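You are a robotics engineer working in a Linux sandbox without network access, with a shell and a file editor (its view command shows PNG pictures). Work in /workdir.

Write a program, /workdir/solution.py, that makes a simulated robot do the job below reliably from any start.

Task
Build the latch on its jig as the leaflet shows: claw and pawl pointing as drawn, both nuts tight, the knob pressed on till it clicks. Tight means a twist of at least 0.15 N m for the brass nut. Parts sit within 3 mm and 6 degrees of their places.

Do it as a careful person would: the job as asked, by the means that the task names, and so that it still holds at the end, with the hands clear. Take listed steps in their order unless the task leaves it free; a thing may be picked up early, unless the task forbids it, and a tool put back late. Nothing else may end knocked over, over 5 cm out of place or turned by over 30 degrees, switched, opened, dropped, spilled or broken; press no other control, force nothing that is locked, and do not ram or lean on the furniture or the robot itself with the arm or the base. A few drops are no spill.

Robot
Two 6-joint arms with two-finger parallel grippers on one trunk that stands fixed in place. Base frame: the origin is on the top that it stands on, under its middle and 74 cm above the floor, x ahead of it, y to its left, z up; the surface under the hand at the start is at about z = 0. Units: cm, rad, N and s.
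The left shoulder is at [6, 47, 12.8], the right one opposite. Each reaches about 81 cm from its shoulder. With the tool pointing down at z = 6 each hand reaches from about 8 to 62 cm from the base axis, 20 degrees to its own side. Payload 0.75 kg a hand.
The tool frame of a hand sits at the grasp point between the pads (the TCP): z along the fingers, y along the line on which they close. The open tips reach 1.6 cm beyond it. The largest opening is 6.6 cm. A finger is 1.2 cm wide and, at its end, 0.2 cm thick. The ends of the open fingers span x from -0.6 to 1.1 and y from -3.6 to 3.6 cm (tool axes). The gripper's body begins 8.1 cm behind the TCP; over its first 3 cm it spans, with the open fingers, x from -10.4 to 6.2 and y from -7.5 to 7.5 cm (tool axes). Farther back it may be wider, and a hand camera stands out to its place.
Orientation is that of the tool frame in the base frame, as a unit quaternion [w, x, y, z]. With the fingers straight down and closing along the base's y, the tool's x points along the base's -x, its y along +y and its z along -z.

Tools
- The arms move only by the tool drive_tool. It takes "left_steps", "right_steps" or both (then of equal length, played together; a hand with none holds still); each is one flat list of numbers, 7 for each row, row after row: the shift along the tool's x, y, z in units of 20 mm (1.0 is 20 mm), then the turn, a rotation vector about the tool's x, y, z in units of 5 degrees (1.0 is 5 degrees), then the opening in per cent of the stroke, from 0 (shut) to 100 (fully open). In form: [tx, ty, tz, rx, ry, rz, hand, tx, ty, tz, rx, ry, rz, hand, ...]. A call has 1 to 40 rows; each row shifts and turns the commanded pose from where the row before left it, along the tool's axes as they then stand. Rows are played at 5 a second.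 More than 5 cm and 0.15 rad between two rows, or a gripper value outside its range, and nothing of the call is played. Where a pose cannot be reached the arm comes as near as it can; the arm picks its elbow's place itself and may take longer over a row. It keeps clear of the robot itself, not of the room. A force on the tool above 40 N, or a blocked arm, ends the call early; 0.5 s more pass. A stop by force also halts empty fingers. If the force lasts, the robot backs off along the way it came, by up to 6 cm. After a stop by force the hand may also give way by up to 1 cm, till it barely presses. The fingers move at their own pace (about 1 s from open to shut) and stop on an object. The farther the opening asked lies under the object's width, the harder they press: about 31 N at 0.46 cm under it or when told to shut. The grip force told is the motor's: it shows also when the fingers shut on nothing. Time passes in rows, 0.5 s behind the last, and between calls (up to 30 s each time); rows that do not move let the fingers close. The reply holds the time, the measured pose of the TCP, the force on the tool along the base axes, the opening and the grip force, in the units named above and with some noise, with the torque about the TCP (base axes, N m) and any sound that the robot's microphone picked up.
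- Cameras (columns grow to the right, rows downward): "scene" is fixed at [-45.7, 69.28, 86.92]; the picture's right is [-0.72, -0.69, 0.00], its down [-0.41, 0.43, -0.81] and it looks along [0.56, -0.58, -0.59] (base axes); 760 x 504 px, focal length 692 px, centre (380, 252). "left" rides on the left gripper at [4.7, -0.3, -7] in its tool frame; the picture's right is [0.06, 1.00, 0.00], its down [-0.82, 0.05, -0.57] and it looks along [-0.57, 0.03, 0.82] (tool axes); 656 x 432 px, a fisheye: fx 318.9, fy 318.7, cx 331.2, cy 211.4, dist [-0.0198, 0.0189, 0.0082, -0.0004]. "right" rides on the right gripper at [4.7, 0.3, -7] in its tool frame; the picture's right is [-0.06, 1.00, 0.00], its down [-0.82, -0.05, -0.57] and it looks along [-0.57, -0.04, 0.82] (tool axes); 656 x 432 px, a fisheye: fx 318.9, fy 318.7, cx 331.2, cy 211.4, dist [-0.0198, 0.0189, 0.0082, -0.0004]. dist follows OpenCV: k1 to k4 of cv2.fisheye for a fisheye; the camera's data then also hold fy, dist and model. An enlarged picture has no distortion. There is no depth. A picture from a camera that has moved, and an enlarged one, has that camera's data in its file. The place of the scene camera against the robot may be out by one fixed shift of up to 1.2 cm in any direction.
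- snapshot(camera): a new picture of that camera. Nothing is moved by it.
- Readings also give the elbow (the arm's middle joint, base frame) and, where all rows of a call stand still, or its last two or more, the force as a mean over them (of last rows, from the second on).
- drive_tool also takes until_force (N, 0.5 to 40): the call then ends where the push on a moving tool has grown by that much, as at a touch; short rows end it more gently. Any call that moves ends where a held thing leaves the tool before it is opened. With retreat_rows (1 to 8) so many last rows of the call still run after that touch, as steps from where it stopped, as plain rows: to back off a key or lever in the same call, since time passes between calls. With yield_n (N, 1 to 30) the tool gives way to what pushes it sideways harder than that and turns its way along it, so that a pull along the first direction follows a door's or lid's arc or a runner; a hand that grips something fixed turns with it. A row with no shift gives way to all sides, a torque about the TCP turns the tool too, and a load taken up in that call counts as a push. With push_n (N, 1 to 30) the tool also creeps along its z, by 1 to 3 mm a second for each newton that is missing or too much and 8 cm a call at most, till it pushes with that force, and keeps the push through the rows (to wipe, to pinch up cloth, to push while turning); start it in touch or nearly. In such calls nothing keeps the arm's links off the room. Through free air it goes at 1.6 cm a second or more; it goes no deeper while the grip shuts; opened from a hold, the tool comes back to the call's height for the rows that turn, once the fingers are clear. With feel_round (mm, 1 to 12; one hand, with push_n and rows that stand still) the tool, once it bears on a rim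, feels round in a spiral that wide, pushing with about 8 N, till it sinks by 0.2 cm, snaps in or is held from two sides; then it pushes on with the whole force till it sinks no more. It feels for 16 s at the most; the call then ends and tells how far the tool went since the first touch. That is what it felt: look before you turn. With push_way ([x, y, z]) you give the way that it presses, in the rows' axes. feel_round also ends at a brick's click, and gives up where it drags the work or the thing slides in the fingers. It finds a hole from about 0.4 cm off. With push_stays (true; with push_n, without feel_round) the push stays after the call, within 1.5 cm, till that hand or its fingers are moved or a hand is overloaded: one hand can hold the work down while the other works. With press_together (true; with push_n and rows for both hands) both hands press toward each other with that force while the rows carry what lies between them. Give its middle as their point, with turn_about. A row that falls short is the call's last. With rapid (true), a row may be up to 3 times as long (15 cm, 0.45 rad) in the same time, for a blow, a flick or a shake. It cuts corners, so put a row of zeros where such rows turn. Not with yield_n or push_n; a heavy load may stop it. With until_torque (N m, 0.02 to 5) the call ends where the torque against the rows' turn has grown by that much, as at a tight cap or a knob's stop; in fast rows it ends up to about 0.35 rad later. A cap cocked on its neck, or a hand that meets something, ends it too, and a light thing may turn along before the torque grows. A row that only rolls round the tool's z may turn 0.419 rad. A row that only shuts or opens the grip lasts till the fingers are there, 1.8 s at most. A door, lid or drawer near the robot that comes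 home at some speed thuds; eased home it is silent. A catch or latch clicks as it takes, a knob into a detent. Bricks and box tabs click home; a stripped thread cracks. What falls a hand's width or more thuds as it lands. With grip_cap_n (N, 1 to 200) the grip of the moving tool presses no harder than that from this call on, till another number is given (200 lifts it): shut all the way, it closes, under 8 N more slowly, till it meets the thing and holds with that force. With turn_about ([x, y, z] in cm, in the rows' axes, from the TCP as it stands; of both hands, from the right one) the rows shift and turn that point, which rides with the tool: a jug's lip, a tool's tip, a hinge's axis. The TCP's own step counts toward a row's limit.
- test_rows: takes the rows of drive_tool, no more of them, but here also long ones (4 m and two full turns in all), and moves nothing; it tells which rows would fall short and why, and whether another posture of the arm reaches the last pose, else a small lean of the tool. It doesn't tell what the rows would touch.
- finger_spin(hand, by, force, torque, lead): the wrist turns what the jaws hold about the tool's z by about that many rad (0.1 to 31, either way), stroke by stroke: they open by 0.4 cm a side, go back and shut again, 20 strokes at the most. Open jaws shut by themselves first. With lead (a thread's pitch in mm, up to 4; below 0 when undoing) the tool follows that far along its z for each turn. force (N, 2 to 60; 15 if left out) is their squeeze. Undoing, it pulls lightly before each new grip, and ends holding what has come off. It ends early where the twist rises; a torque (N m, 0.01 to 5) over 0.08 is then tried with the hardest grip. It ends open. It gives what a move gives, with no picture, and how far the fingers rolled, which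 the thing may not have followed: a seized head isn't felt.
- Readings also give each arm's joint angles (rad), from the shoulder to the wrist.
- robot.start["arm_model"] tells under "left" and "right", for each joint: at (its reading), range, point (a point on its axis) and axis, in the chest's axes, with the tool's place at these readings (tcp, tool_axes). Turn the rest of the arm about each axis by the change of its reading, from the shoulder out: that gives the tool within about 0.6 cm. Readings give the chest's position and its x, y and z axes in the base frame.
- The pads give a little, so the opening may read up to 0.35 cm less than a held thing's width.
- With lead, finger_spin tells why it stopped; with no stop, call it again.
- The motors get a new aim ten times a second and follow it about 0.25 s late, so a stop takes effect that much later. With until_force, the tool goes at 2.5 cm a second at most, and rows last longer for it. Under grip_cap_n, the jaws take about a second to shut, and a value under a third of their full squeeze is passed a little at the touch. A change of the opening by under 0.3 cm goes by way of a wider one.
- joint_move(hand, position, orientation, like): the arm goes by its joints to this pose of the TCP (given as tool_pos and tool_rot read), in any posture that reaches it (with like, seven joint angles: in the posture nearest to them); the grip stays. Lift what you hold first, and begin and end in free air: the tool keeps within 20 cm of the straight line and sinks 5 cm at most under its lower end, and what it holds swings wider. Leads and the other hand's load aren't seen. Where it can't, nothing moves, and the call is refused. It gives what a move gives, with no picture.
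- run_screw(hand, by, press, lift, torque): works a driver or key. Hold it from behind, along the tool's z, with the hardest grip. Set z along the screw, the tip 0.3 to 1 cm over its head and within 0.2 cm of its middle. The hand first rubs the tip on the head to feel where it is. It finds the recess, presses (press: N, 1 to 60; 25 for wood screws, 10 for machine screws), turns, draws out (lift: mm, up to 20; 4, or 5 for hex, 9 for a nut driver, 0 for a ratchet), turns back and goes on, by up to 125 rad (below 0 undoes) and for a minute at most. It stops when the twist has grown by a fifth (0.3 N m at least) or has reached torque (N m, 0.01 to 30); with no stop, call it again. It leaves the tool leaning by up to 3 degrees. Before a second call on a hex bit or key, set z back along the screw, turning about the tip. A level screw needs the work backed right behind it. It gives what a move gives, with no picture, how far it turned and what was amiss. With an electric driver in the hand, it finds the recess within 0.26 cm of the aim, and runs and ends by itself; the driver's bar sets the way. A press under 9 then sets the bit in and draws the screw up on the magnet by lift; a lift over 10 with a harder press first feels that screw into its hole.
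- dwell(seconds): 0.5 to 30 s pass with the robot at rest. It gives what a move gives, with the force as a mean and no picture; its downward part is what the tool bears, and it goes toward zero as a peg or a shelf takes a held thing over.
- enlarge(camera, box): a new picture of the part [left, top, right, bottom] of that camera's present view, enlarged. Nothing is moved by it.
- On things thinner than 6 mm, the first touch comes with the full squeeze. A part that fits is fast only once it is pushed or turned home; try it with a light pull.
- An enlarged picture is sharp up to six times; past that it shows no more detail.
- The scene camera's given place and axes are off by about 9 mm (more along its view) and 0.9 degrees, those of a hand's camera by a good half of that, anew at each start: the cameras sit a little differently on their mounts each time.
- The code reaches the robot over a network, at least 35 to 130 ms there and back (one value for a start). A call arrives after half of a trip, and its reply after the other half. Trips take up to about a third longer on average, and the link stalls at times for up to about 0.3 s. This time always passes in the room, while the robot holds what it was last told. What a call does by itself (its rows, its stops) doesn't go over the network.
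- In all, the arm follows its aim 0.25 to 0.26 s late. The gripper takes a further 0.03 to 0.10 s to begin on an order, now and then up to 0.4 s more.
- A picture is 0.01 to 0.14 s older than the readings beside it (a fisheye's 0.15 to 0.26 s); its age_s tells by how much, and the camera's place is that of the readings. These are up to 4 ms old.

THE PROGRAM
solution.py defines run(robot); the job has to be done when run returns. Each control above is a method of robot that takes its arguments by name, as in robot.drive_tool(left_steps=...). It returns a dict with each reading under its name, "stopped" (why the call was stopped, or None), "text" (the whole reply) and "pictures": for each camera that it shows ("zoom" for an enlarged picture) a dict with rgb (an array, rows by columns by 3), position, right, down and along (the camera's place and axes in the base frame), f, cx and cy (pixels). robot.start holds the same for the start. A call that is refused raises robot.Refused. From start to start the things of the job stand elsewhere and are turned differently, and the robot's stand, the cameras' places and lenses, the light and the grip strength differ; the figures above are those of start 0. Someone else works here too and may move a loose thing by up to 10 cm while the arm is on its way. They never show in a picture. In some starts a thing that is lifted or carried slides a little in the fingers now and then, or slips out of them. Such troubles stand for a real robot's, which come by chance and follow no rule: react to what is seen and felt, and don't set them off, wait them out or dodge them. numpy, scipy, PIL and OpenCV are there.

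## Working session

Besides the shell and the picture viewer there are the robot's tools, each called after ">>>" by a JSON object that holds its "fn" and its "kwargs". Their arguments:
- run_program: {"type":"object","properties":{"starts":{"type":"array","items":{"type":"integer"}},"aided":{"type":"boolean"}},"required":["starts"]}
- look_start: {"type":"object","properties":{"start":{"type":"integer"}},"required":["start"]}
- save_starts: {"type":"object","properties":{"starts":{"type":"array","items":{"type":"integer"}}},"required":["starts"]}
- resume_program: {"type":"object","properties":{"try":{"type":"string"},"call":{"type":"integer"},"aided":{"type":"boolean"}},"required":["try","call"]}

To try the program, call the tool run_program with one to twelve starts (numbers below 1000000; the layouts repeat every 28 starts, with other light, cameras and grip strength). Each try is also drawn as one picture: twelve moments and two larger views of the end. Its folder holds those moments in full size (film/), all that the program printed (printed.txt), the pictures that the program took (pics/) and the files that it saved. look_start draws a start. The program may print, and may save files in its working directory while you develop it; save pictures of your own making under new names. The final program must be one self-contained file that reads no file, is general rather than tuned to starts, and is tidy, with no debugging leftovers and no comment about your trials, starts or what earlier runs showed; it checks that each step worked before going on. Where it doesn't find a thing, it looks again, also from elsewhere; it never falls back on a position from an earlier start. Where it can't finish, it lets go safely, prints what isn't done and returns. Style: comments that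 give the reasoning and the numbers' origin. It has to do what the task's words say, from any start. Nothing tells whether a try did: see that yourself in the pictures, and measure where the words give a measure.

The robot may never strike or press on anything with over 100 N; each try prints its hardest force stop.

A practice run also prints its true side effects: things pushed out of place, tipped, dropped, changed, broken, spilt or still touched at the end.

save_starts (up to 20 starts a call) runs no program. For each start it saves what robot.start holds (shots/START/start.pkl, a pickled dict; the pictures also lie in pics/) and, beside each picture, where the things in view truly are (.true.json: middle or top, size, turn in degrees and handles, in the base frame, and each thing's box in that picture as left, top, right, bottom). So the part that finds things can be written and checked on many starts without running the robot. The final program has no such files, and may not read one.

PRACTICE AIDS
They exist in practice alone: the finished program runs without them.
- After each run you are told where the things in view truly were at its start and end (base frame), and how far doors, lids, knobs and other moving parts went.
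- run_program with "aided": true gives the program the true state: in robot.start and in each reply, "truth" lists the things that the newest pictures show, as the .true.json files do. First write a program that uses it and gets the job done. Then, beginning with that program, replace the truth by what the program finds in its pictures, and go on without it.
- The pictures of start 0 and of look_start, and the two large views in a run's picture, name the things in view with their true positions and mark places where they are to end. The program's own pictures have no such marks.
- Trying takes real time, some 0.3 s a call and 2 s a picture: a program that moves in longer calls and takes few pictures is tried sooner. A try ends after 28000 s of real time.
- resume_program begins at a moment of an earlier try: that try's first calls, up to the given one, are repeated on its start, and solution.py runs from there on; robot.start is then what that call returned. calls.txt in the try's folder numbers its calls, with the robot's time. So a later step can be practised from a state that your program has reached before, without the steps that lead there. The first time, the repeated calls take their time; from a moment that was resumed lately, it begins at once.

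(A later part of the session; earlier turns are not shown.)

```bash
cd /workdir && cat src/j_job.py
```

```text
# ----------------------------------------------------------------------------------------------
# The latch, in the leaflet's order.
# ----------------------------------------------------------------------------------------------
BOLT_TIPS = POCKET_FLOOR + BOLT_LENGTH
LEVER_LEVEL = JIG_TOP + SHEET
NUT_LEVEL = LEVER_LEVEL + LEVER + STRAP
THREAD = 7.6  # a nut slips over the bolt's end down to this height over its seat; six turns do the rest
TIGHT = 0.15  # N m


class Step(NamedTuple):
    name: str
    kind: str
    seat: np.ndarray  # the part's place on the jig
    entry: float      # how far over its place it meets the pocket or the pins
    pins: tuple = ()  # the steps that put in what it goes over
    drop: float = 0.0  # it is let go this far over its place


def seat(x, y, z, degrees=0.0):
    return shift(x, y, z) @ turn('z', degrees)


STEPS = [
    Step('left bolt', 'bolt', seat(*PIVOTS[0], POCKET_FLOOR), JIG_TOP - POCKET_FLOOR),
    Step('right bolt', 'bolt', seat(*PIVOTS[1], POCKET_FLOOR), JIG_TOP - POCKET_FLOOR),
    Step('bracket', 'bracket', seat(0, 0, JIG_TOP), BOLT_TIPS - JIG_TOP, ('left bolt', 'right bolt')),
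    Step('pawl', 'pawl', seat(*PIVOTS[0], LEVER_LEVEL, -0.8), BOLT_TIPS - LEVER_LEVEL, ('left bolt',)),
    Step('claw', 'claw', seat(*PIVOTS[1], LEVER_LEVEL), BOLT_TIPS - LEVER_LEVEL, ('right bolt',)),
    Step('strap', 'strap', seat(0, 0, LEVER_LEVEL + LEVER, 5.87), BOLT_TIPS - LEVER_LEVEL - LEVER,
         ('left bolt', 'right bolt'), drop=3.0),
    Step('left nut', 'nut', seat(*PIVOTS[0], NUT_LEVEL), BOLT_TIPS - NUT_LEVEL, ('left bolt',), drop=THREAD),
    Step('right nut', 'nut', seat(*PIVOTS[1], NUT_LEVEL), BOLT_TIPS - NUT_LEVEL, ('right bolt',), drop=THREAD),
    Step('knob', 'knob', seat(*PIVOTS[0] + PIN, LEVER_LEVEL + LEVER), PIN_TOP - LEVER, ('pawl',)),
]
# The middles of each part's holes (of a bolt's head), and how far off they may be as they go down.
HOLES = {kind: [(0, 0, 0)] for kind in GRIPS} | {
    'bracket': np.insert(PIVOTS, 2, 0, axis=1), 'strap': [(-34.2, 0, 0), (34.2, 0, 0)]}
CATCH = {'bolt': 0.5, 'bracket': 1.4, 'pawl': 1.3, 'claw': 1.3, 'strap': 1.0, 'nut': 1.0, 'knob': 0.6}
FASTENING_GRIPS = {'nut': coaxial(8, 20.5), 'knob': GRIPS['knob']}


class Builder(Hands):
    def __init__(self, robot):
        super().__init__(robot)
        self.fitted, self.last_seen = {}, np.array([300.0, 0, 0])

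    def place_of(self, step):
        """The part's place on the jig, going by where the tips of its pins are seen to be."""
        pins = [self.fitted.get(name) for name in step.pins]
        if not pins or None in pins:
            return step.seat
        tips = np.array([apply(pin.local, (*PIN, PIN_TOP) if pin.kind == 'pawl' else (0, 0, BOLT_LENGTH))
                         for pin in pins])
        degrees = yaw_of(step.seat)
        if len(pins) == 2:
            degrees += math.degrees(math.atan2(*(tips[1] - tips[0])[1::-1]) - math.atan2(*PIVOTS[1][::-1]))
        return seat(*tips.mean(0)[:2], step.seat[2, 3], degrees)

    def goals(self, step):
        """The poses in which the part may be let go, with their costs."""
        place = self.jig.T @ raised(self.place_of(step), step.drop)
        goals = [(0.0, place @ turn('z', angle)) for angle in twins(step.kind)]
        if step.kind == 'bracket':
            # Its flange leans the hand towards the leaflet; tipping it forwards gives the hand room.
            goals += [(degrees / 6, raised(place, 6) @ turn('x', degrees)) for degrees in (6, 12)]
        return goals

    def loose(self, kind):
        return [thing for thing in self.known(kind) if thing not in self.fitted.values()]

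    def relay(self, thing, step):
        """Move a part to a free place on the table, from where it can be fitted."""
        plan = self.plan_righting(thing) if thing.toppled() else self.plan_relay(thing, self.goals(step))
        if not plan:  # a closer look and a smaller margin may yet show one
            self.clearance = max(self.clearance - 0.6, -1.2)
            self.filter.loosen(thing, *lying_doubt(thing, 2, 3))
            if not self.look_again(thing, lying_doubt(thing, 6, 8)):
                raise Missing(thing)
            raise Trouble(f'no grip is free for the {step.kind}')
        note('RELAY', step.name, plan.arm.side, plan.cost, plan.grip.cost, plan.goal[:3, 3], tilt_of(thing.T), tilt_of(plan.goal))
        self.pick(thing, plan.arm, plan.grip)
        self.set_down(plan.arm, plan.goal)

    def fetch(self, step):
        """Take up a part for this step, by way of a free place on the table if no one grip will do."""
        for _ in range(4):
            things = self.loose(step.kind)
            if not things:
                raise Trouble(f'the {step.name} is not to be found')
            # One that lies on the jig is in the way, so it comes first.
            things = [thing for thing in things if np.linalg.norm(thing.middle() - self.jig.middle()) < 70] or things
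            plans = [(self.plan(thing, thing.T, self.goals(step), FITTING_GRIPS[step.kind]), thing) for thing in things]
            direct = [pair for pair in plans if pair[0]]
            if direct:
                plan, thing = min(direct, key=lambda pair: pair[0].cost)
                note('PLAN', step.name, plan.arm.side, plan.cost, plan.grip.cost, tilt_of(plan.goal))
                self.last_seen = thing.middle()
                self.pick(thing, plan.arm, plan.grip)
                return plan
            self.relay(things[0], step)
        raise Trouble(f'no grip suits the {step.kind}')

    def heights(self, thing, step):
        """How far each of the part's holes is over its place."""
        return apply(inv(self.jig.T) @ thing.T, HOLES[step.kind])[:, 2] - step.seat[2, 3]

    @staticmethod
    def lower(arm, tool, heights, entry):
        """Go down to the tool's pose by way of these heights; stop and ease off if the part is held back."""
        for height in heights:
            arm.follow(arm.line(raised(tool, height), 2), rest=1)
            behind = apart(arm.T, raised(tool, height), FINGERTIPS)[:, 2].mean()
            note('down', height, apart(arm.T, raised(tool, height), FINGERTIPS).mean(0), arm.force)
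            if behind > 3:
                return arm.follow(arm.line(raised(tool, height + behind), 4), rest=1)
            if height < entry - 4:
                arm.learn_lag(0.3)

    def insert(self, step, plan):
        """Put the held part into its pocket or over its pins.

        The joints stick and slip by about as much as the fit allows, so this is tried till it goes in.
        The part is lifted for each new try: dragged over the rim, it would swing in the fingers.
        """
        arm, thing = plan.arm, plan.arm.load
        variant = inv(self.jig.T @ self.place_of(step)) @ plan.goal
        entry = step.entry - variant[2, 3]
        inside = 4.5 if step.kind == 'knob' else step.entry - 3.5  # the rest drop home, but the knob is pressed
        around = [self.jig] + [self.fitted[name] for name in step.pins]

        def tool(height=0.0):
            return raised(self.jig.T @ self.place_of(step) @ variant, height) @ inv(thing.local)

        def lined_up(catch):
            for mm in (5, 3.5, 2.5, 1.5):
                if not self.creep(arm, tool(entry), [mm]):
                    return False
                miss = apart(arm.T @ thing.local, tool() @ thing.local, HOLES[step.kind])[:, :2]
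                note('miss', np.linalg.norm(miss, axis=1))
                if mm < 3 and np.linalg.norm(miss, axis=1).max() < catch:
                    return True
            return False

        def goes_in():
            # Short steps lead past the entry. A part that has missed it swings up in the fingers with
            # hardly any force, so on a long way down there is a look in between.
            first = [height for height in entry - np.array([0, 2, 4.5, 7.5]) if height > 1]
            then = list(np.linspace(first[-1], 0, math.ceil(first[-1] / 6) + 1)[1:])
            for heights in [first, then] if first[-1] > 8 else [first + then]:
                self.lower(arm, tool(), heights, entry)
                self.check_load(arm, [self.jig], touched=True)
                note('heights', self.heights(thing, step))
                if self.heights(thing, step).max() > inside:
                    return False
            return True

        self.travel(arm, arm.joints_for(tool(entry + 14), slack=0.09))
        self.check_load(arm, around)
        for attempt in range(12):
            self.creep(arm, tool(entry), (9.5, 7))
            self.check_load(arm, around)
            if lined_up(CATCH[step.kind] + 0.15 * attempt) and goes_in():
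                return
            arm.follow(arm.line(tool(entry + 12), 5))
        raise Trouble(f'the {step.name} does not go in')

    def settle(self, step, thing):
        """From now on expect the part on the jig, in its place."""
        angle = min(twins(step.kind), key=lambda a: abs(wrap(yaw_of(thing.local) - yaw_of(step.seat) - a)))
        self.filter.put(thing, self.jig, self.place_of(step) @ turn('z', angle), (1, 1, 1.5), (2, 2, 3))

    def sits_right(self, step, thing):
        aside = apart(thing.local, step.seat, np.mean(HOLES[step.kind], axis=0))[:2]
        note('INSPECT', step.name, aside, self.heights(thing, step), tilt_of(thing.local), wrap(yaw_of(thing.local) - yaw_of(step.seat), KINDS[step.kind].period or 1e-9))
        return np.abs(self.heights(thing, step)).max() < 2.5 and np.linalg.norm(aside) < 4 and tilt_of(thing.local) < 5

    # --- The nuts

    def over_nut(self, step, arm):
        """The tool on the bolt's axis, turned as it is. Its tips are 7.5 mm over the strap, clear of the hook."""
        axis = self.jig.T @ self.place_of(step) @ shift(0, 0, 7.5 + TIP)
        return axis @ turn('z', yaw_of(inv(axis) @ arm.pose_at(arm.wanted) @ DOWN)) @ DOWN

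    def free_roll(self, step, arm, nut):
        """From which angle of the last joint to which the open hand can turn clockwise round the nut."""
        obstacles, ends = self.obstacles(arm, ignore=[nut, self.fitted['strap']] + self.known('bolt')), []
        *posture, spin = arm.line(self.over_nut(step, arm), 50)[-1]
        for limit in arm.sign[5] * np.array([-2.75, 2.55]):  # short of its range, to leave room for tightening
            angles = np.linspace(spin, limit, 20)
            free = [self.gap(arm, np.r_[posture, angle], obstacles, 19, 29) > 0 for angle in angles[1:]]
            ends.append(angles[(free + [False]).index(False)])
        return ends

    def grip_anew(self, step, arm, angle, aside):
        """Let go of the nut, turn the wrist back to that angle and take the nut again, so far along the pads."""
        arm.set_opening(30)
        for _ in range(3):
            arm.follow(arm.line(raised(self.over_nut(step, arm) @ shift(-aside, 0, 0), 11), 6))
            arm.roll(angle)
            tool = self.over_nut(step, arm) @ shift(-aside, 0, 0)
            self.creep(arm, tool, (6, 2.5, 0))
            if np.abs(apart(arm.T, tool, FINGERTIPS)).max() < 2.7:
                break
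        arm.set_opening(0)
        if not 16 < arm.opening < 23:
            arm.set_opening(30)
            raise Trouble(f'the fingers did not close well on the {step.name}')

    @staticmethod
    def tighten(arm):
        """Turn on in small steps till it is ample or the pads slip; returns the most twist (N m) that the nut bore.

        How much the pads can twist rises and falls as the knurl passes under them, once in 45 degrees.
        """
        most = 0.0
        with contextlib.suppress(Trouble):  # the pads may roll off the nut, or the wrist give up
            for _ in range(18):
                arm.roll(arm.wanted[5] + 0.05 * arm.sign[5], step=0.026, rest=2)
                twisting = -arm.torque @ arm.T[:3, 2] - 0.08  # the wrist's own friction is in the reading
                most = max(most, twisting)
                note('tighten', arm.torque, arm.force, arm.q[5], arm.opening)
                if most > 2 * TIGHT or (most > 1.3 * TIGHT and twisting < most):
                    break
        return most

    def screw_on(self, step, arm):
        """Run the nut down stroke by stroke. The wrist alone turns, so the hand stays over the bolt."""
        nut, arm.load = arm.load, None
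        self.filter.hand_over(nut, self.jig)
        self.filter.loosen(nut, (0.3, 0.3, THREAD / 2), 0.5)
        back, ahead = self.free_roll(step, arm, nut)
        note('ROLL', back, ahead, arm.wanted[5])
        if abs(ahead - back) < 1:
            raise Trouble(f'the hand has no room to turn the {step.name}')
        for _ in range(math.ceil(55 / abs(ahead - back)) + 2):  # 55 rad are half as much again as the thread has
            self.grip_anew(step, arm, back, 1)
            try:
                arm.roll(ahead, until_torque=TIGHT)
                note('stroke', arm.torque, arm.force, arm.opening)
            except Stopped:
                # For the hard turn the nut has to sit in the middle of the pads, not at the tool's axis.
                self.grip_anew(step, arm, np.clip(arm.q[5], *sorted((back, ahead - 0.6 * arm.sign[5]))), 3)
                if self.tighten(arm) > 1.3 * TIGHT:
                    return arm.set_opening(30)
        raise Trouble(f'the {step.name} does not get tight')

    # --- The knob

    def press_on(self, arm):
        """Press harder by stages till the knob clicks. That takes some 10 N; the arm stops itself at 40."""
        for push in range(2, 40, 3):
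            if any(each.clicked for each in self.arms) or np.linalg.norm(arm.force) > 32:
                break
            arm.follow([arm.wanted], push=push, rest=2)
            note('push', push, arm.force, arm.clicked)
        arm.follow([arm.wanted], rest=1)
        if not any(each.clicked for each in self.arms):
            raise Trouble('the knob does not click')

    # --- Step by step

    def on_its_pin(self, step):
        """The loose part, if any, that is already on the way down to this step's place."""
        for thing in self.loose(step.kind):
            aside = apart(inv(self.jig.T) @ thing.T, step.seat, np.mean(HOLES[step.kind], axis=0))
            if np.linalg.norm(aside[:2]) < 4 and -4 < aside[2] < step.entry - 2:
                return thing
        return None

    def fit(self, step):
        thing = self.on_its_pin(step)
        if thing and step.kind in ('nut', 'knob'):
            # It may be fast already, and lifting it would lift the latch: go on from where it is.
            plan = self.plan(thing, thing.T, [(0.0, thing.T)], FASTENING_GRIPS[step.kind])
            if not plan:
                raise Trouble(f'no grip is free for the {step.name}')
            self.take_hold(thing, plan.arm, plan.grip)
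        else:
            plan = self.fetch(step)
            for arm in self.arms:
                arm.clicked = False
            self.insert(step, plan)
        arm, thing = plan.arm, plan.arm.load
        note('before release', twist(inv(self.jig.T @ step.seat) @ thing.T) * [1, 1, 1, 57.3, 57.3, 57.3])
        if step.kind == 'knob':
            self.press_on(arm)
        if step.kind == 'nut':
            self.screw_on(step, arm)
        else:
            self.let_go(arm, self.jig)
        self.settle(step, thing)
        self.back_out(arm, RISE[step.kind])
        if not (self.look(arm, thing, [self.jig], ASKEW) or self.look_again(thing, ASKEW)):
            raise Missing(thing)
        if not self.sits_right(step, thing):
            raise Trouble(f'the {step.name} does not sit right')
        self.fitted[step.name], self.clearance = thing, 0.0

    def look_in_place(self, lost):
        """A part that was lost over its place may have dropped into it."""
        step = next((step for step in STEPS if step.kind == lost.kind and step.name not in self.fitted), None)
        self.filter.hand_over(lost, self.jig)
        if step and np.linalg.norm(apart(lost.local, step.seat, np.mean(HOLES[step.kind], axis=0))[:2]) < 15:
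            self.settle(step, lost)
            self.filter.loosen(lost, (0, 0, step.entry / 3), 0)
            if self.look_again(lost, ASKEW):
                self.things.append(lost)

    def straighten(self, step):
        """Turn a lever about its bolt till it points as drawn, within half of the 6 degrees allowed."""
        lever = self.fitted[step.name]
        for _ in range(3):
            error = wrap(yaw_of(lever.local) - yaw_of(step.seat))
            if abs(error) < 3:
                return
            note('STRAIGHTEN', step.name, error)
            handle = self.fitted.get('knob', lever) if step.kind == 'pawl' else lever
            swing = lever.T @ turn('z', -error) @ inv(lever.T)
            plan = self.plan(handle, handle.T, [(0.0, swing @ handle.T)], FITTING_GRIPS[handle.kind])
            if not plan:
                break
            self.take_hold(handle, plan.arm, plan.grip)
            plan.arm.follow(plan.arm.line(swing @ plan.arm.pose_at(plan.arm.wanted), 1), rest=2)
            self.let_go(plan.arm, self.jig)
            self.back_out(plan.arm, RISE[handle.kind])
            self.settle(step, lever)
            self.filter.loosen(lever, 0.1, (0, 0, abs(error)), about=(0, 0, 0))
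            self.look_again(lever, SWUNG)
        if abs(wrap(yaw_of(lever.local) - yaw_of(step.seat))) > 5:
            raise Trouble(f'the {step.name} does not point as drawn')

    def clear_the_way(self):
        """Move the parts that the bracket's flange would put out of reach, while it is not on yet."""
        for step in STEPS[3:]:
            for thing in self.loose(step.kind):
                if np.linalg.norm(thing.middle() - self.jig.middle()) > 200:
                    continue
                (bracket,) = self.known('bracket')
                lying, bracket.local = bracket.local, self.jig.T @ STEPS[2].seat
                free = self.plan(thing, thing.T, [(0.0, thing.T)], GRIPS[step.kind])
                bracket.local = lying
                if not free:
                    self.relay(thing, step)

    def check(self):
        """A last look over the whole latch; the levers are free to turn, so they may have been nudged."""
        for step in STEPS:
            if step.kind in ('pawl', 'claw'):
                self.filter.loosen(self.fitted[step.name], 0.3, (0.3, 0.3, 3), about=(0, 0, 0))
                if not self.look_again(self.fitted[step.name], SWUNG):
                    raise Trouble(f'the {step.name} cannot be made out')
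                self.straighten(step)
        wrong = [step.name for step in STEPS if not self.sits_right(step, self.fitted[step.name])]
        if wrong:
            raise Trouble(f'out of place: {", ".join(wrong)}')

    @staticmethod
    def back_off(arm):
        """Go up from the work; an arm at full stretch has to draw in for that."""
        inwards = unit((arm.shoulder - arm.T[:3, 3]) * (1, 1, 0))
        for way in (40 * UP, 15 * UP, 25 * UP + 15 * inwards):
            if arm.T[2, 3] < 100:
                with contextlib.suppress(Trouble):
                    arm.forget_aim()
                    return arm.follow(arm.line(shift(*way) @ arm.T, 5), rest=2)

    def free_hands(self):
        """Get the hands empty and clear of the work."""
        for arm in self.arms:
            if arm.load and arm.load in self.fastened():
                self.let_go(arm, self.jig)
            elif not arm.load and arm.grip == 0:
                arm.set_opening(arm.opening + SPARE)
            self.back_off(arm)
            if arm.load:
                self.put_away(arm)

    def fastened(self):
        """The parts that must not be lifted."""
        return [*self.fitted.values()] + [self.on_its_pin(step) for step in STEPS if step.kind in ('nut', 'knob')]

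    def recover(self, trouble):
        """Free the hands and find all parts again, so that a step can begin anew."""
        note('RECOVER', trouble)
        lost = trouble.thing if isinstance(trouble, Missing) else None
        for arm in self.arms:
            if not lost:
                arm.setbacks.append(arm.q)
            elif arm.load is lost:
                arm.load = None
                self.filter.hand_over(lost, None)
        if lost in self.things and lost not in self.fitted.values():
            self.last_seen = lost.middle()
            self.upset.add(lost.kind)
            self.free_hands()
            self.things.remove(lost)
            self.look_in_place(lost)
        self.free_hands()
        if self.jig:
            self.find_parts(self.last_seen)

    def persist(self, action, *arguments):
        trouble = None
        for _ in range(10):
            try:
                if trouble:
                    self.recover(trouble)
                return action(*arguments)
            except (Trouble, ValueError) as new:  # the latter is what a fit raises that breaks down
                trouble = new
        raise trouble

    def build(self):
        self.persist(self.get_bearings)
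        checkpoint(self, 'bearings')
        with contextlib.suppress(Trouble):  # what cannot be moved now may yet be reached later
            self.persist(self.clear_the_way)
        for step in STEPS:
            self.persist(self.fit, step)
            if step.kind == 'bracket':  # if it lay on its rest, that shows only now
                self.persist(self.survey, ['bracket rest'], self.last_seen)
            if step.kind in ('pawl', 'claw'):
                self.persist(self.straighten, step)
            checkpoint(self, step.name)
        self.persist(self.check)

    def withdraw(self):
        for arm in self.arms:
            with contextlib.suppress(Trouble):
                arm.load = None
                arm.set_opening(max(arm.opening + SPARE * (arm.grip == 0), 20))
                self.park(arm)


def run(robot):
    builder = Builder(robot)
    try:
        builder.build()
    except Exception as trouble:  # whatever it was, the hands must end up empty and clear
        note('FAILED', trouble)
        left = [step.name for step in STEPS if step.name not in builder.fitted]
        print(f'Not done: {trouble}. Not fitted: {", ".join(left) or "nothing"}.')
        with contextlib.suppress(Trouble):
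            builder.free_hands()
    builder.withdraw()
```

```bash
cd /workdir && cat dev/log.py dev/full.py dev/drop.py dev/r1.py
```

```text
# ---- dev tail
import pickle, time, os
np.set_printoptions(precision=2, suppress=True, linewidth=170)
T0 = time.time()
DEV = dict(n=0, last=None, robot=None, clock=0, truth=None)
def say(*a):
    with open('log.txt', 'a') as f: print('%5.0f' % DEV['clock'], *a, file=f)
def overlay(view, name):
    im = view.rgb.copy()
    for at, good in view.marks:
        for p, g in zip(at, good): cv2.circle(im, (int(p[0]*16), int(p[1]*16)), 10, (0,255,0) if g else (255,0,255), -1, cv2.LINE_AA, 4)
    cv2.imwrite(name, im[..., ::-1], [cv2.IMWRITE_JPEG_QUALITY, 85])
def marks(t):
    at, _ = t.place()
    return at, (np.clip(2.5*t.strength,0,1)*(np.abs(t.misses()) < max(1.1, 0.3*t.scale)) > .5) if hasattr(t,'strength') else np.zeros(len(at),bool)
_locate = locate
def locate(view, shape, expected, cov, others=()):
    t = _locate(view, shape, expected, cov, others)
    DEV.setdefault('all', []).append((t, t.support(), surprise(expected, t.body.T, cov), apply(t.body.T, shape.middle()) - apply(expected, shape.middle()), np.degrees(twist(t.body.T @ inv(expected))[3:]), inv(view.T) @ t.body.T))
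    return t
_observe = Filter.observe
def observe(self, arm, view, thing, others=(), least=0.55, stray=None):
    DEV['all'] = []
    ok = _observe(self, arm, view, thing, others, least, stray)
    t, sup, sur, d, r, DEV['frozen'] = DEV['all'][-1 if DEV.pop('strayed', 0) or not ok else 0]; DEV['all'] = []
    if t.shown < .05: return ok
    if ok:
        t = Trace(view, Body(thing.shape, thing.T), [o for o in others if o is not thing])
        if len(t.points): t.search(2.5)
    else: t.body.T = view.T @ DEV['frozen']
    if not hasattr(view, 'no'): DEV['n'] += 1; view.no = DEV['n']; view.marks = []
    if len(t.points): view.marks.append(marks(t))
    if DEV.get('save', True): overlay(view, 'v%03d.jpg' % view.no)
    say('  v%d %s %s %s sup %.2f shown %.2f sur %.0f' % (view.no, arm.side[0], thing.kind, 'ok' if ok else 'NO', sup, t.shown, sur), d, r, 'post %.2f' % t.support() if ok else '', true_of(thing))
    return ok
Filter.observe = observe
def dump(room, name):
    pickle.dump(dict(things=[(t.kind, t.T) for t in room.things], errors={a.side: a.errors for a in room.arms}, q={a.side: a.q for a in room.arms}), open(name, 'wb'))

def note(*a):
    if a[0] == 'STRAYED': DEV['strayed'] = 1
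    if a[0] == 'FAILED' or (a[0] == 'RECOVER' and isinstance(a[1], ValueError)): say(''.join(__import__('traceback').format_exception(a[1])))
    if a[0] == 'RECOVER': a = (a[0], repr(a[1]))
    say(*[('%.2f' % x if isinstance(x, float) else x) for x in a])
class Counting:
    def __init__(self, robot): self._r = robot; self.start = robot.start; self.n = 0
    def __getattr__(self, name):
        if name == 'Refused': return self._r.Refused
        f = getattr(self._r, name)
        def g(**kw):
            self.n += 1
            if DEV['clock'] > DEV.get('limit', 1900): raise RuntimeError('dev time limit')
            try: r = f(**kw)
            except Exception as e: say('  ! REFUSED', name, e); raise
            if 'clock' in r: DEV['clock'] = r['clock']
            if 'truth' in r: DEV['truth'] = r['truth']
            if name != 'test_rows' and (r['stopped'] or any(w in r['text'] for w in ('click', 'thud', 'sound', 'short', 'crack', 'heard'))): say('  ! call', self.n, name, r['stopped'], '|', ' / '.join(l for l in r['text'].split('\n') if not l.startswith(('left_', 'right_', 'chest', 'clock')))[:300])
            return r
        return g
class _P(pickle.Pickler):
    def persistent_id(self, o):
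        if isinstance(o, Counting): return 'robot'
        if isinstance(o, type) and globals().get(o.__name__) is o and o.__module__ == Thing.__module__: return 'class ' + o.__name__
        for k, v in SHAPES.items():
            if o is v: return 'shape ' + k
def checkpoint(room, name):
    import resource
    say('CHECKPOINT', name, 'call', room.robot.n, 'wall %.0f cpu %.0f rss %d MB' % (time.time() - T0, time.process_time(), resource.getrusage(0).ru_maxrss / 1024))
    with open('cp_%s.pkl' % name.replace(' ', '_'), 'wb') as f: _P(f).dump((room, room.robot.n))
def restore(path, robot):
    class U(pickle.Unpickler):
        def persistent_load(self, pid):
            return robot if pid == 'robot' else globals()[pid[6:]] if pid.startswith('class') else SHAPES[pid[6:]]
    room, n = U(open(path, 'rb')).load(); robot.n = n
    return room
NAMES = {'latch bracket': 'bracket', 'pivot bolt': 'bolt', 'forked claw': 'claw', 'latch pawl': 'pawl', 'cover strap': 'strap', 'brass nut': 'nut', 'release knob': 'knob'}
def true_of(thing):
    c = [(np.array(t['centre']) * 10 - thing.middle(), t) for t in DEV['truth'] or [] if NAMES.get(t['name']) == thing.kind]
    if not c: return ''
    d, t = min(c, key=lambda p: np.linalg.norm(p[0]))
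    return '| true %s yaw %.0f tilt %.0f' % (np.round(d, 1), wrap(t['yaw'] - yaw_of(thing.T), KINDS[thing.kind].period or 1e-9), t['tilt'])

MOVES = []
_play = Arm.play
def play(self, rows, rest, **stops):
    try: _play(self, rows, rest, **stops)
    finally: MOVES.append((self.side, DEV['clock'], len(rows), rest, self.aim.copy(), self.wanted.copy(), self.q.copy(), self.heading.copy(), self.lag.copy(), self.weight_torques(self.q), self.force.copy(), self.opening, self.load and self.load.kind, self.aim_known, __import__('sys')._getframe(2).f_code.co_name, self.screws(self.q), self.T[:3, 3]))
Arm.play = play

_observe2 = Filter.observe
def observe(self, arm, view, thing, others=(), least=0.55, stray=None):
    keep = stray is not None and thing.holder is arm and DEV.get('cases', True)
    if keep:
        case = dict(kind=thing.kind, rgb=cv2.imencode('.jpg', view.rgb, [cv2.IMWRITE_JPEG_QUALITY, 97])[1], f=view.f, centre=view.centre, viewT=view.T, T=thing.T, local=thing.local, S=self.expect(arm, view, thing)[1], stray=stray,
                    others=[(getattr(o, 'kind', None), o.T) for o in others if o is not thing], opening=arm.opening)
    ok = _observe2(self, arm, view, thing, others, least, stray)
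    if keep:
        case.update(ok=ok, after=case['viewT'] @ inv(view.T) @ thing.T, truth=true_of(thing), no=DEV['n'])
        with open('cases.pkl', 'ab') as f: pickle.dump(case, f)
    return ok
Filter.observe = observe
_run = run
def run(robot):
    import traceback
    try: _run(Counting(robot))
    except Exception as e:
        say(traceback.format_exc()); print(repr(e))
    say('END wall %.0f cpu %.0f' % (time.time() - T0, time.process_time()))
    pickle.dump(MOVES, open('moves.pkl', 'wb'))

# ---- dev: let parts go on their way, and keep the pictures of held parts
import re
START = int((re.findall(r'start(\d+)', os.getcwd()) or [0])[-1])
RNG = np.random.default_rng(START + 7)
ALL = ['bolt', 'bracket', 'pawl', 'claw', 'strap', 'nut', 'knob']
DROPS = [ALL[(START * 3 + i) % 7] for i in range(3)]
DEV['limit'] = 3200
_insert = Builder.insert
def insert(self, step, plan):
    if step.kind in DROPS:
        DROPS.remove(step.kind)
        arm = plan.arm
        path = self.route(arm, arm.joints_for(raised(plan.goal, step.entry + 14) @ inv(arm.load.local), slack=0.09))
        k = int(RNG.uniform(0.1, 0.9) * len(path))
        arm.follow(path[:k])
        say('DROP', step.kind, 'from', arm.load.middle())
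        arm.grip = 60.0
        arm.follow(path[k:k + 1], rest=1)
        arm.set_opening(0)
    return _insert(self, step, plan)
Builder.insert = insert

def run(robot):
    import traceback
    r = Counting(robot)
    b = restore('/workdir/runs/021_start1/cp_strap.pkl', r)
    say(b.arms[0].told[:3, 3], b.arms[1].told[:3, 3], robot.start.get('left_tool_pos'), robot.start.get('right_tool_pos'))
    b.wall = b.known('leaflet')[0].T[0, 3] + 200
    for a in b.arms: a.setbacks = []; a.set_out = (a.q, a.q)
    try:
        for step in STEPS[6:8]:
            b.persist(b.fit, step); checkpoint(b, step.name)
    except Exception as e:
        say(traceback.format_exc()); print(repr(e))
```

```bash
cd /workdir && grep -n -B12 -A6 "fell short" runs/027_start37/log.txt | cut -c1-330 | head -80; echo ------; grep -n -B8 -A4 "fell short" runs/027_start62/log.txt | cut -c1-330 | head -90
```

```text
654- 1135 tighten [-0.08  0.08  0.08] [0.5 1.4 7.1] 1.99 20.40
655- 1137 tighten [-0.05  0.1   0.05] [1.5 3.1 6.2] 2.04 19.90
656- 1138 tighten [-0.05  0.08  0.  ] [1.8 1.9 6.7] 2.09 19.80
657- 1140 tighten [-0.07  0.08 -0.05] [0.1 1.9 5.9] 2.15 19.90
658- 1141 tighten [ 0.05  0.01 -0.09] [-1.2 -1.4  5.1] 2.20 19.30
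659- 1142 tighten [0.04 0.03 0.07] [-1.5 -2.   4.9] 2.23 19.10
660- 1144 tighten [0.1 0.  0.2] [-1.4 -1.7  3.5] 2.27 19.00
661- 1145 tighten [-0.04  0.07  0.29] [0.2 2.7 6. ] 2.31 19.00
662- 1147 tighten [-0.03  0.1   0.36] [1.7 2.1 5.7] 2.36 19.10
663- 1148 tighten [0.01 0.13 0.36] [1.3 1.4 3.9] 2.40 19.10
664- 1150 tighten [-0.1   0.11  0.38] [0.7 2.8 4.1] 2.45 19.40
665- 1151   ! call 845 drive_tool None | right hand out of reach, approached as far as the arm can: row 1 (row 1: the arm can't take that pose from this posture; short by 0.0 cm and 0.052 rad) / right joints allow a turn about the tool's z of: [0.524, -5.411]
666: 1151 RECOVER Trouble('the right arm fell short')
667- 1164   v94 r nut ok sup 0.95 shown 0.95 sur 3 [-0.22 -1.32 -6.94] [-0.05 -0.15  0.23] post 0.95 | true [-4.6 -0.3 -2.4] yaw 0 tilt 0
668- 1164 refound 6.87
669- 1167 creep 28 [-0.92  0.71  1.66]
670- 1168 creep 20 [-0.77  0.56  0.74]
671- 1168   v95 r nut ok sup 0.95 shown 0.97 sur 2 [ 0.13 -0.27 -0.63] [-0.05 -0.05  0.12] post 0.95 | true [-4.6 -0.1 -1.7] yaw 0 tilt 0
672- 1170 creep 13 [-1.    0.73 -0.03]
------
447-  809 creep 2.50 [-0.02 -0.03 -0.07]
448-  810 creep 0 [ 1.16 -0.66  0.75]
449-  812 tighten [0.11 0.02 0.23] [ 0.  -3.8  5. ] -1.27 19.20
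450-  814 tighten [-0.07  0.16  0.26] [2.  1.7 5.7] -1.23 19.20
451-  815 tighten [0.1  0.05 0.32] [-1.3 -3.5  5.2] -1.18 19.20
452-  816 tighten [-0.02 -0.15  0.36] [-0.8 -2.5  4.9] -1.14 19.30
453-  818 tighten [-0.07 -0.16  0.41] [-1.2 -2.5  6. ] -1.10 19.30
454-  820   ! call 578 drive_tool None | right hand out of reach, approached as far as the arm can: row 1 (row 1: the arm can't take that pose from this posture; short by 0.0 cm and 0.052 rad) / right joints allow a turn about the tool's z of: [4.014, -1.92]
455:  820 RECOVER Trouble('the right arm fell short')
456-  828   v83 r nut ok sup 0.93 shown 0.95 sur 2 [-0.18 -0.72 -5.88] [ 0.19 -0.08 -0.02] post 0.93 | true [ 0.2  0.9 -2.7] yaw 0 tilt 180
457-  828 refound 5.43
458-  831 creep 28 [-0.57  0.65 -0.34]
459-  832 creep 20 [0.32 1.8  0.05]
--
471-  855 creep 6 [-1.76  0.15  0.21]
472-  856 creep 2.50 [-1.89 -0.16  0.19]
473-  857 creep 0 [-1.58  0.41 -0.11]
474-  860 tighten [ 0.05 -0.02  0.09] [-1.1 -3.1  4.6] -2.60 19.10
475-  861 tighten [-0.04  0.07  0.26] [0.4 0.8 5.4] -2.56 19.10
476-  862 tighten [-0.05  0.11  0.33] [0.5 1.8 4.8] -2.53 19.10
477-  864 tighten [-0.06  0.08  0.42] [0.6 1.5 5.5] -2.49 19.40
478-  866   ! call 612 drive_tool None | right hand out of reach, approached as far as the arm can: row 1 (row 1: the arm can't take that pose from this posture; short by 0.0 cm and 0.052 rad) / right joints allow a turn about the tool's z of: [5.411, -0.524]
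479:  866 RECOVER Trouble('the right arm fell short')
480-  876   v85 r nut ok sup 0.93 shown 0.95 sur 0 [ 0.05  0.01 -0.05] [-0.08 -0.39 -0.1 ] post 0.93 | true [ 0.2  0.7 -1.8] yaw -0 tilt 180
481-  876 refound 0.15
482-  880 creep 28 [ 1.26 -0.65  1.01]
483-  881 creep 20 [0.66 0.27 0.31]
```

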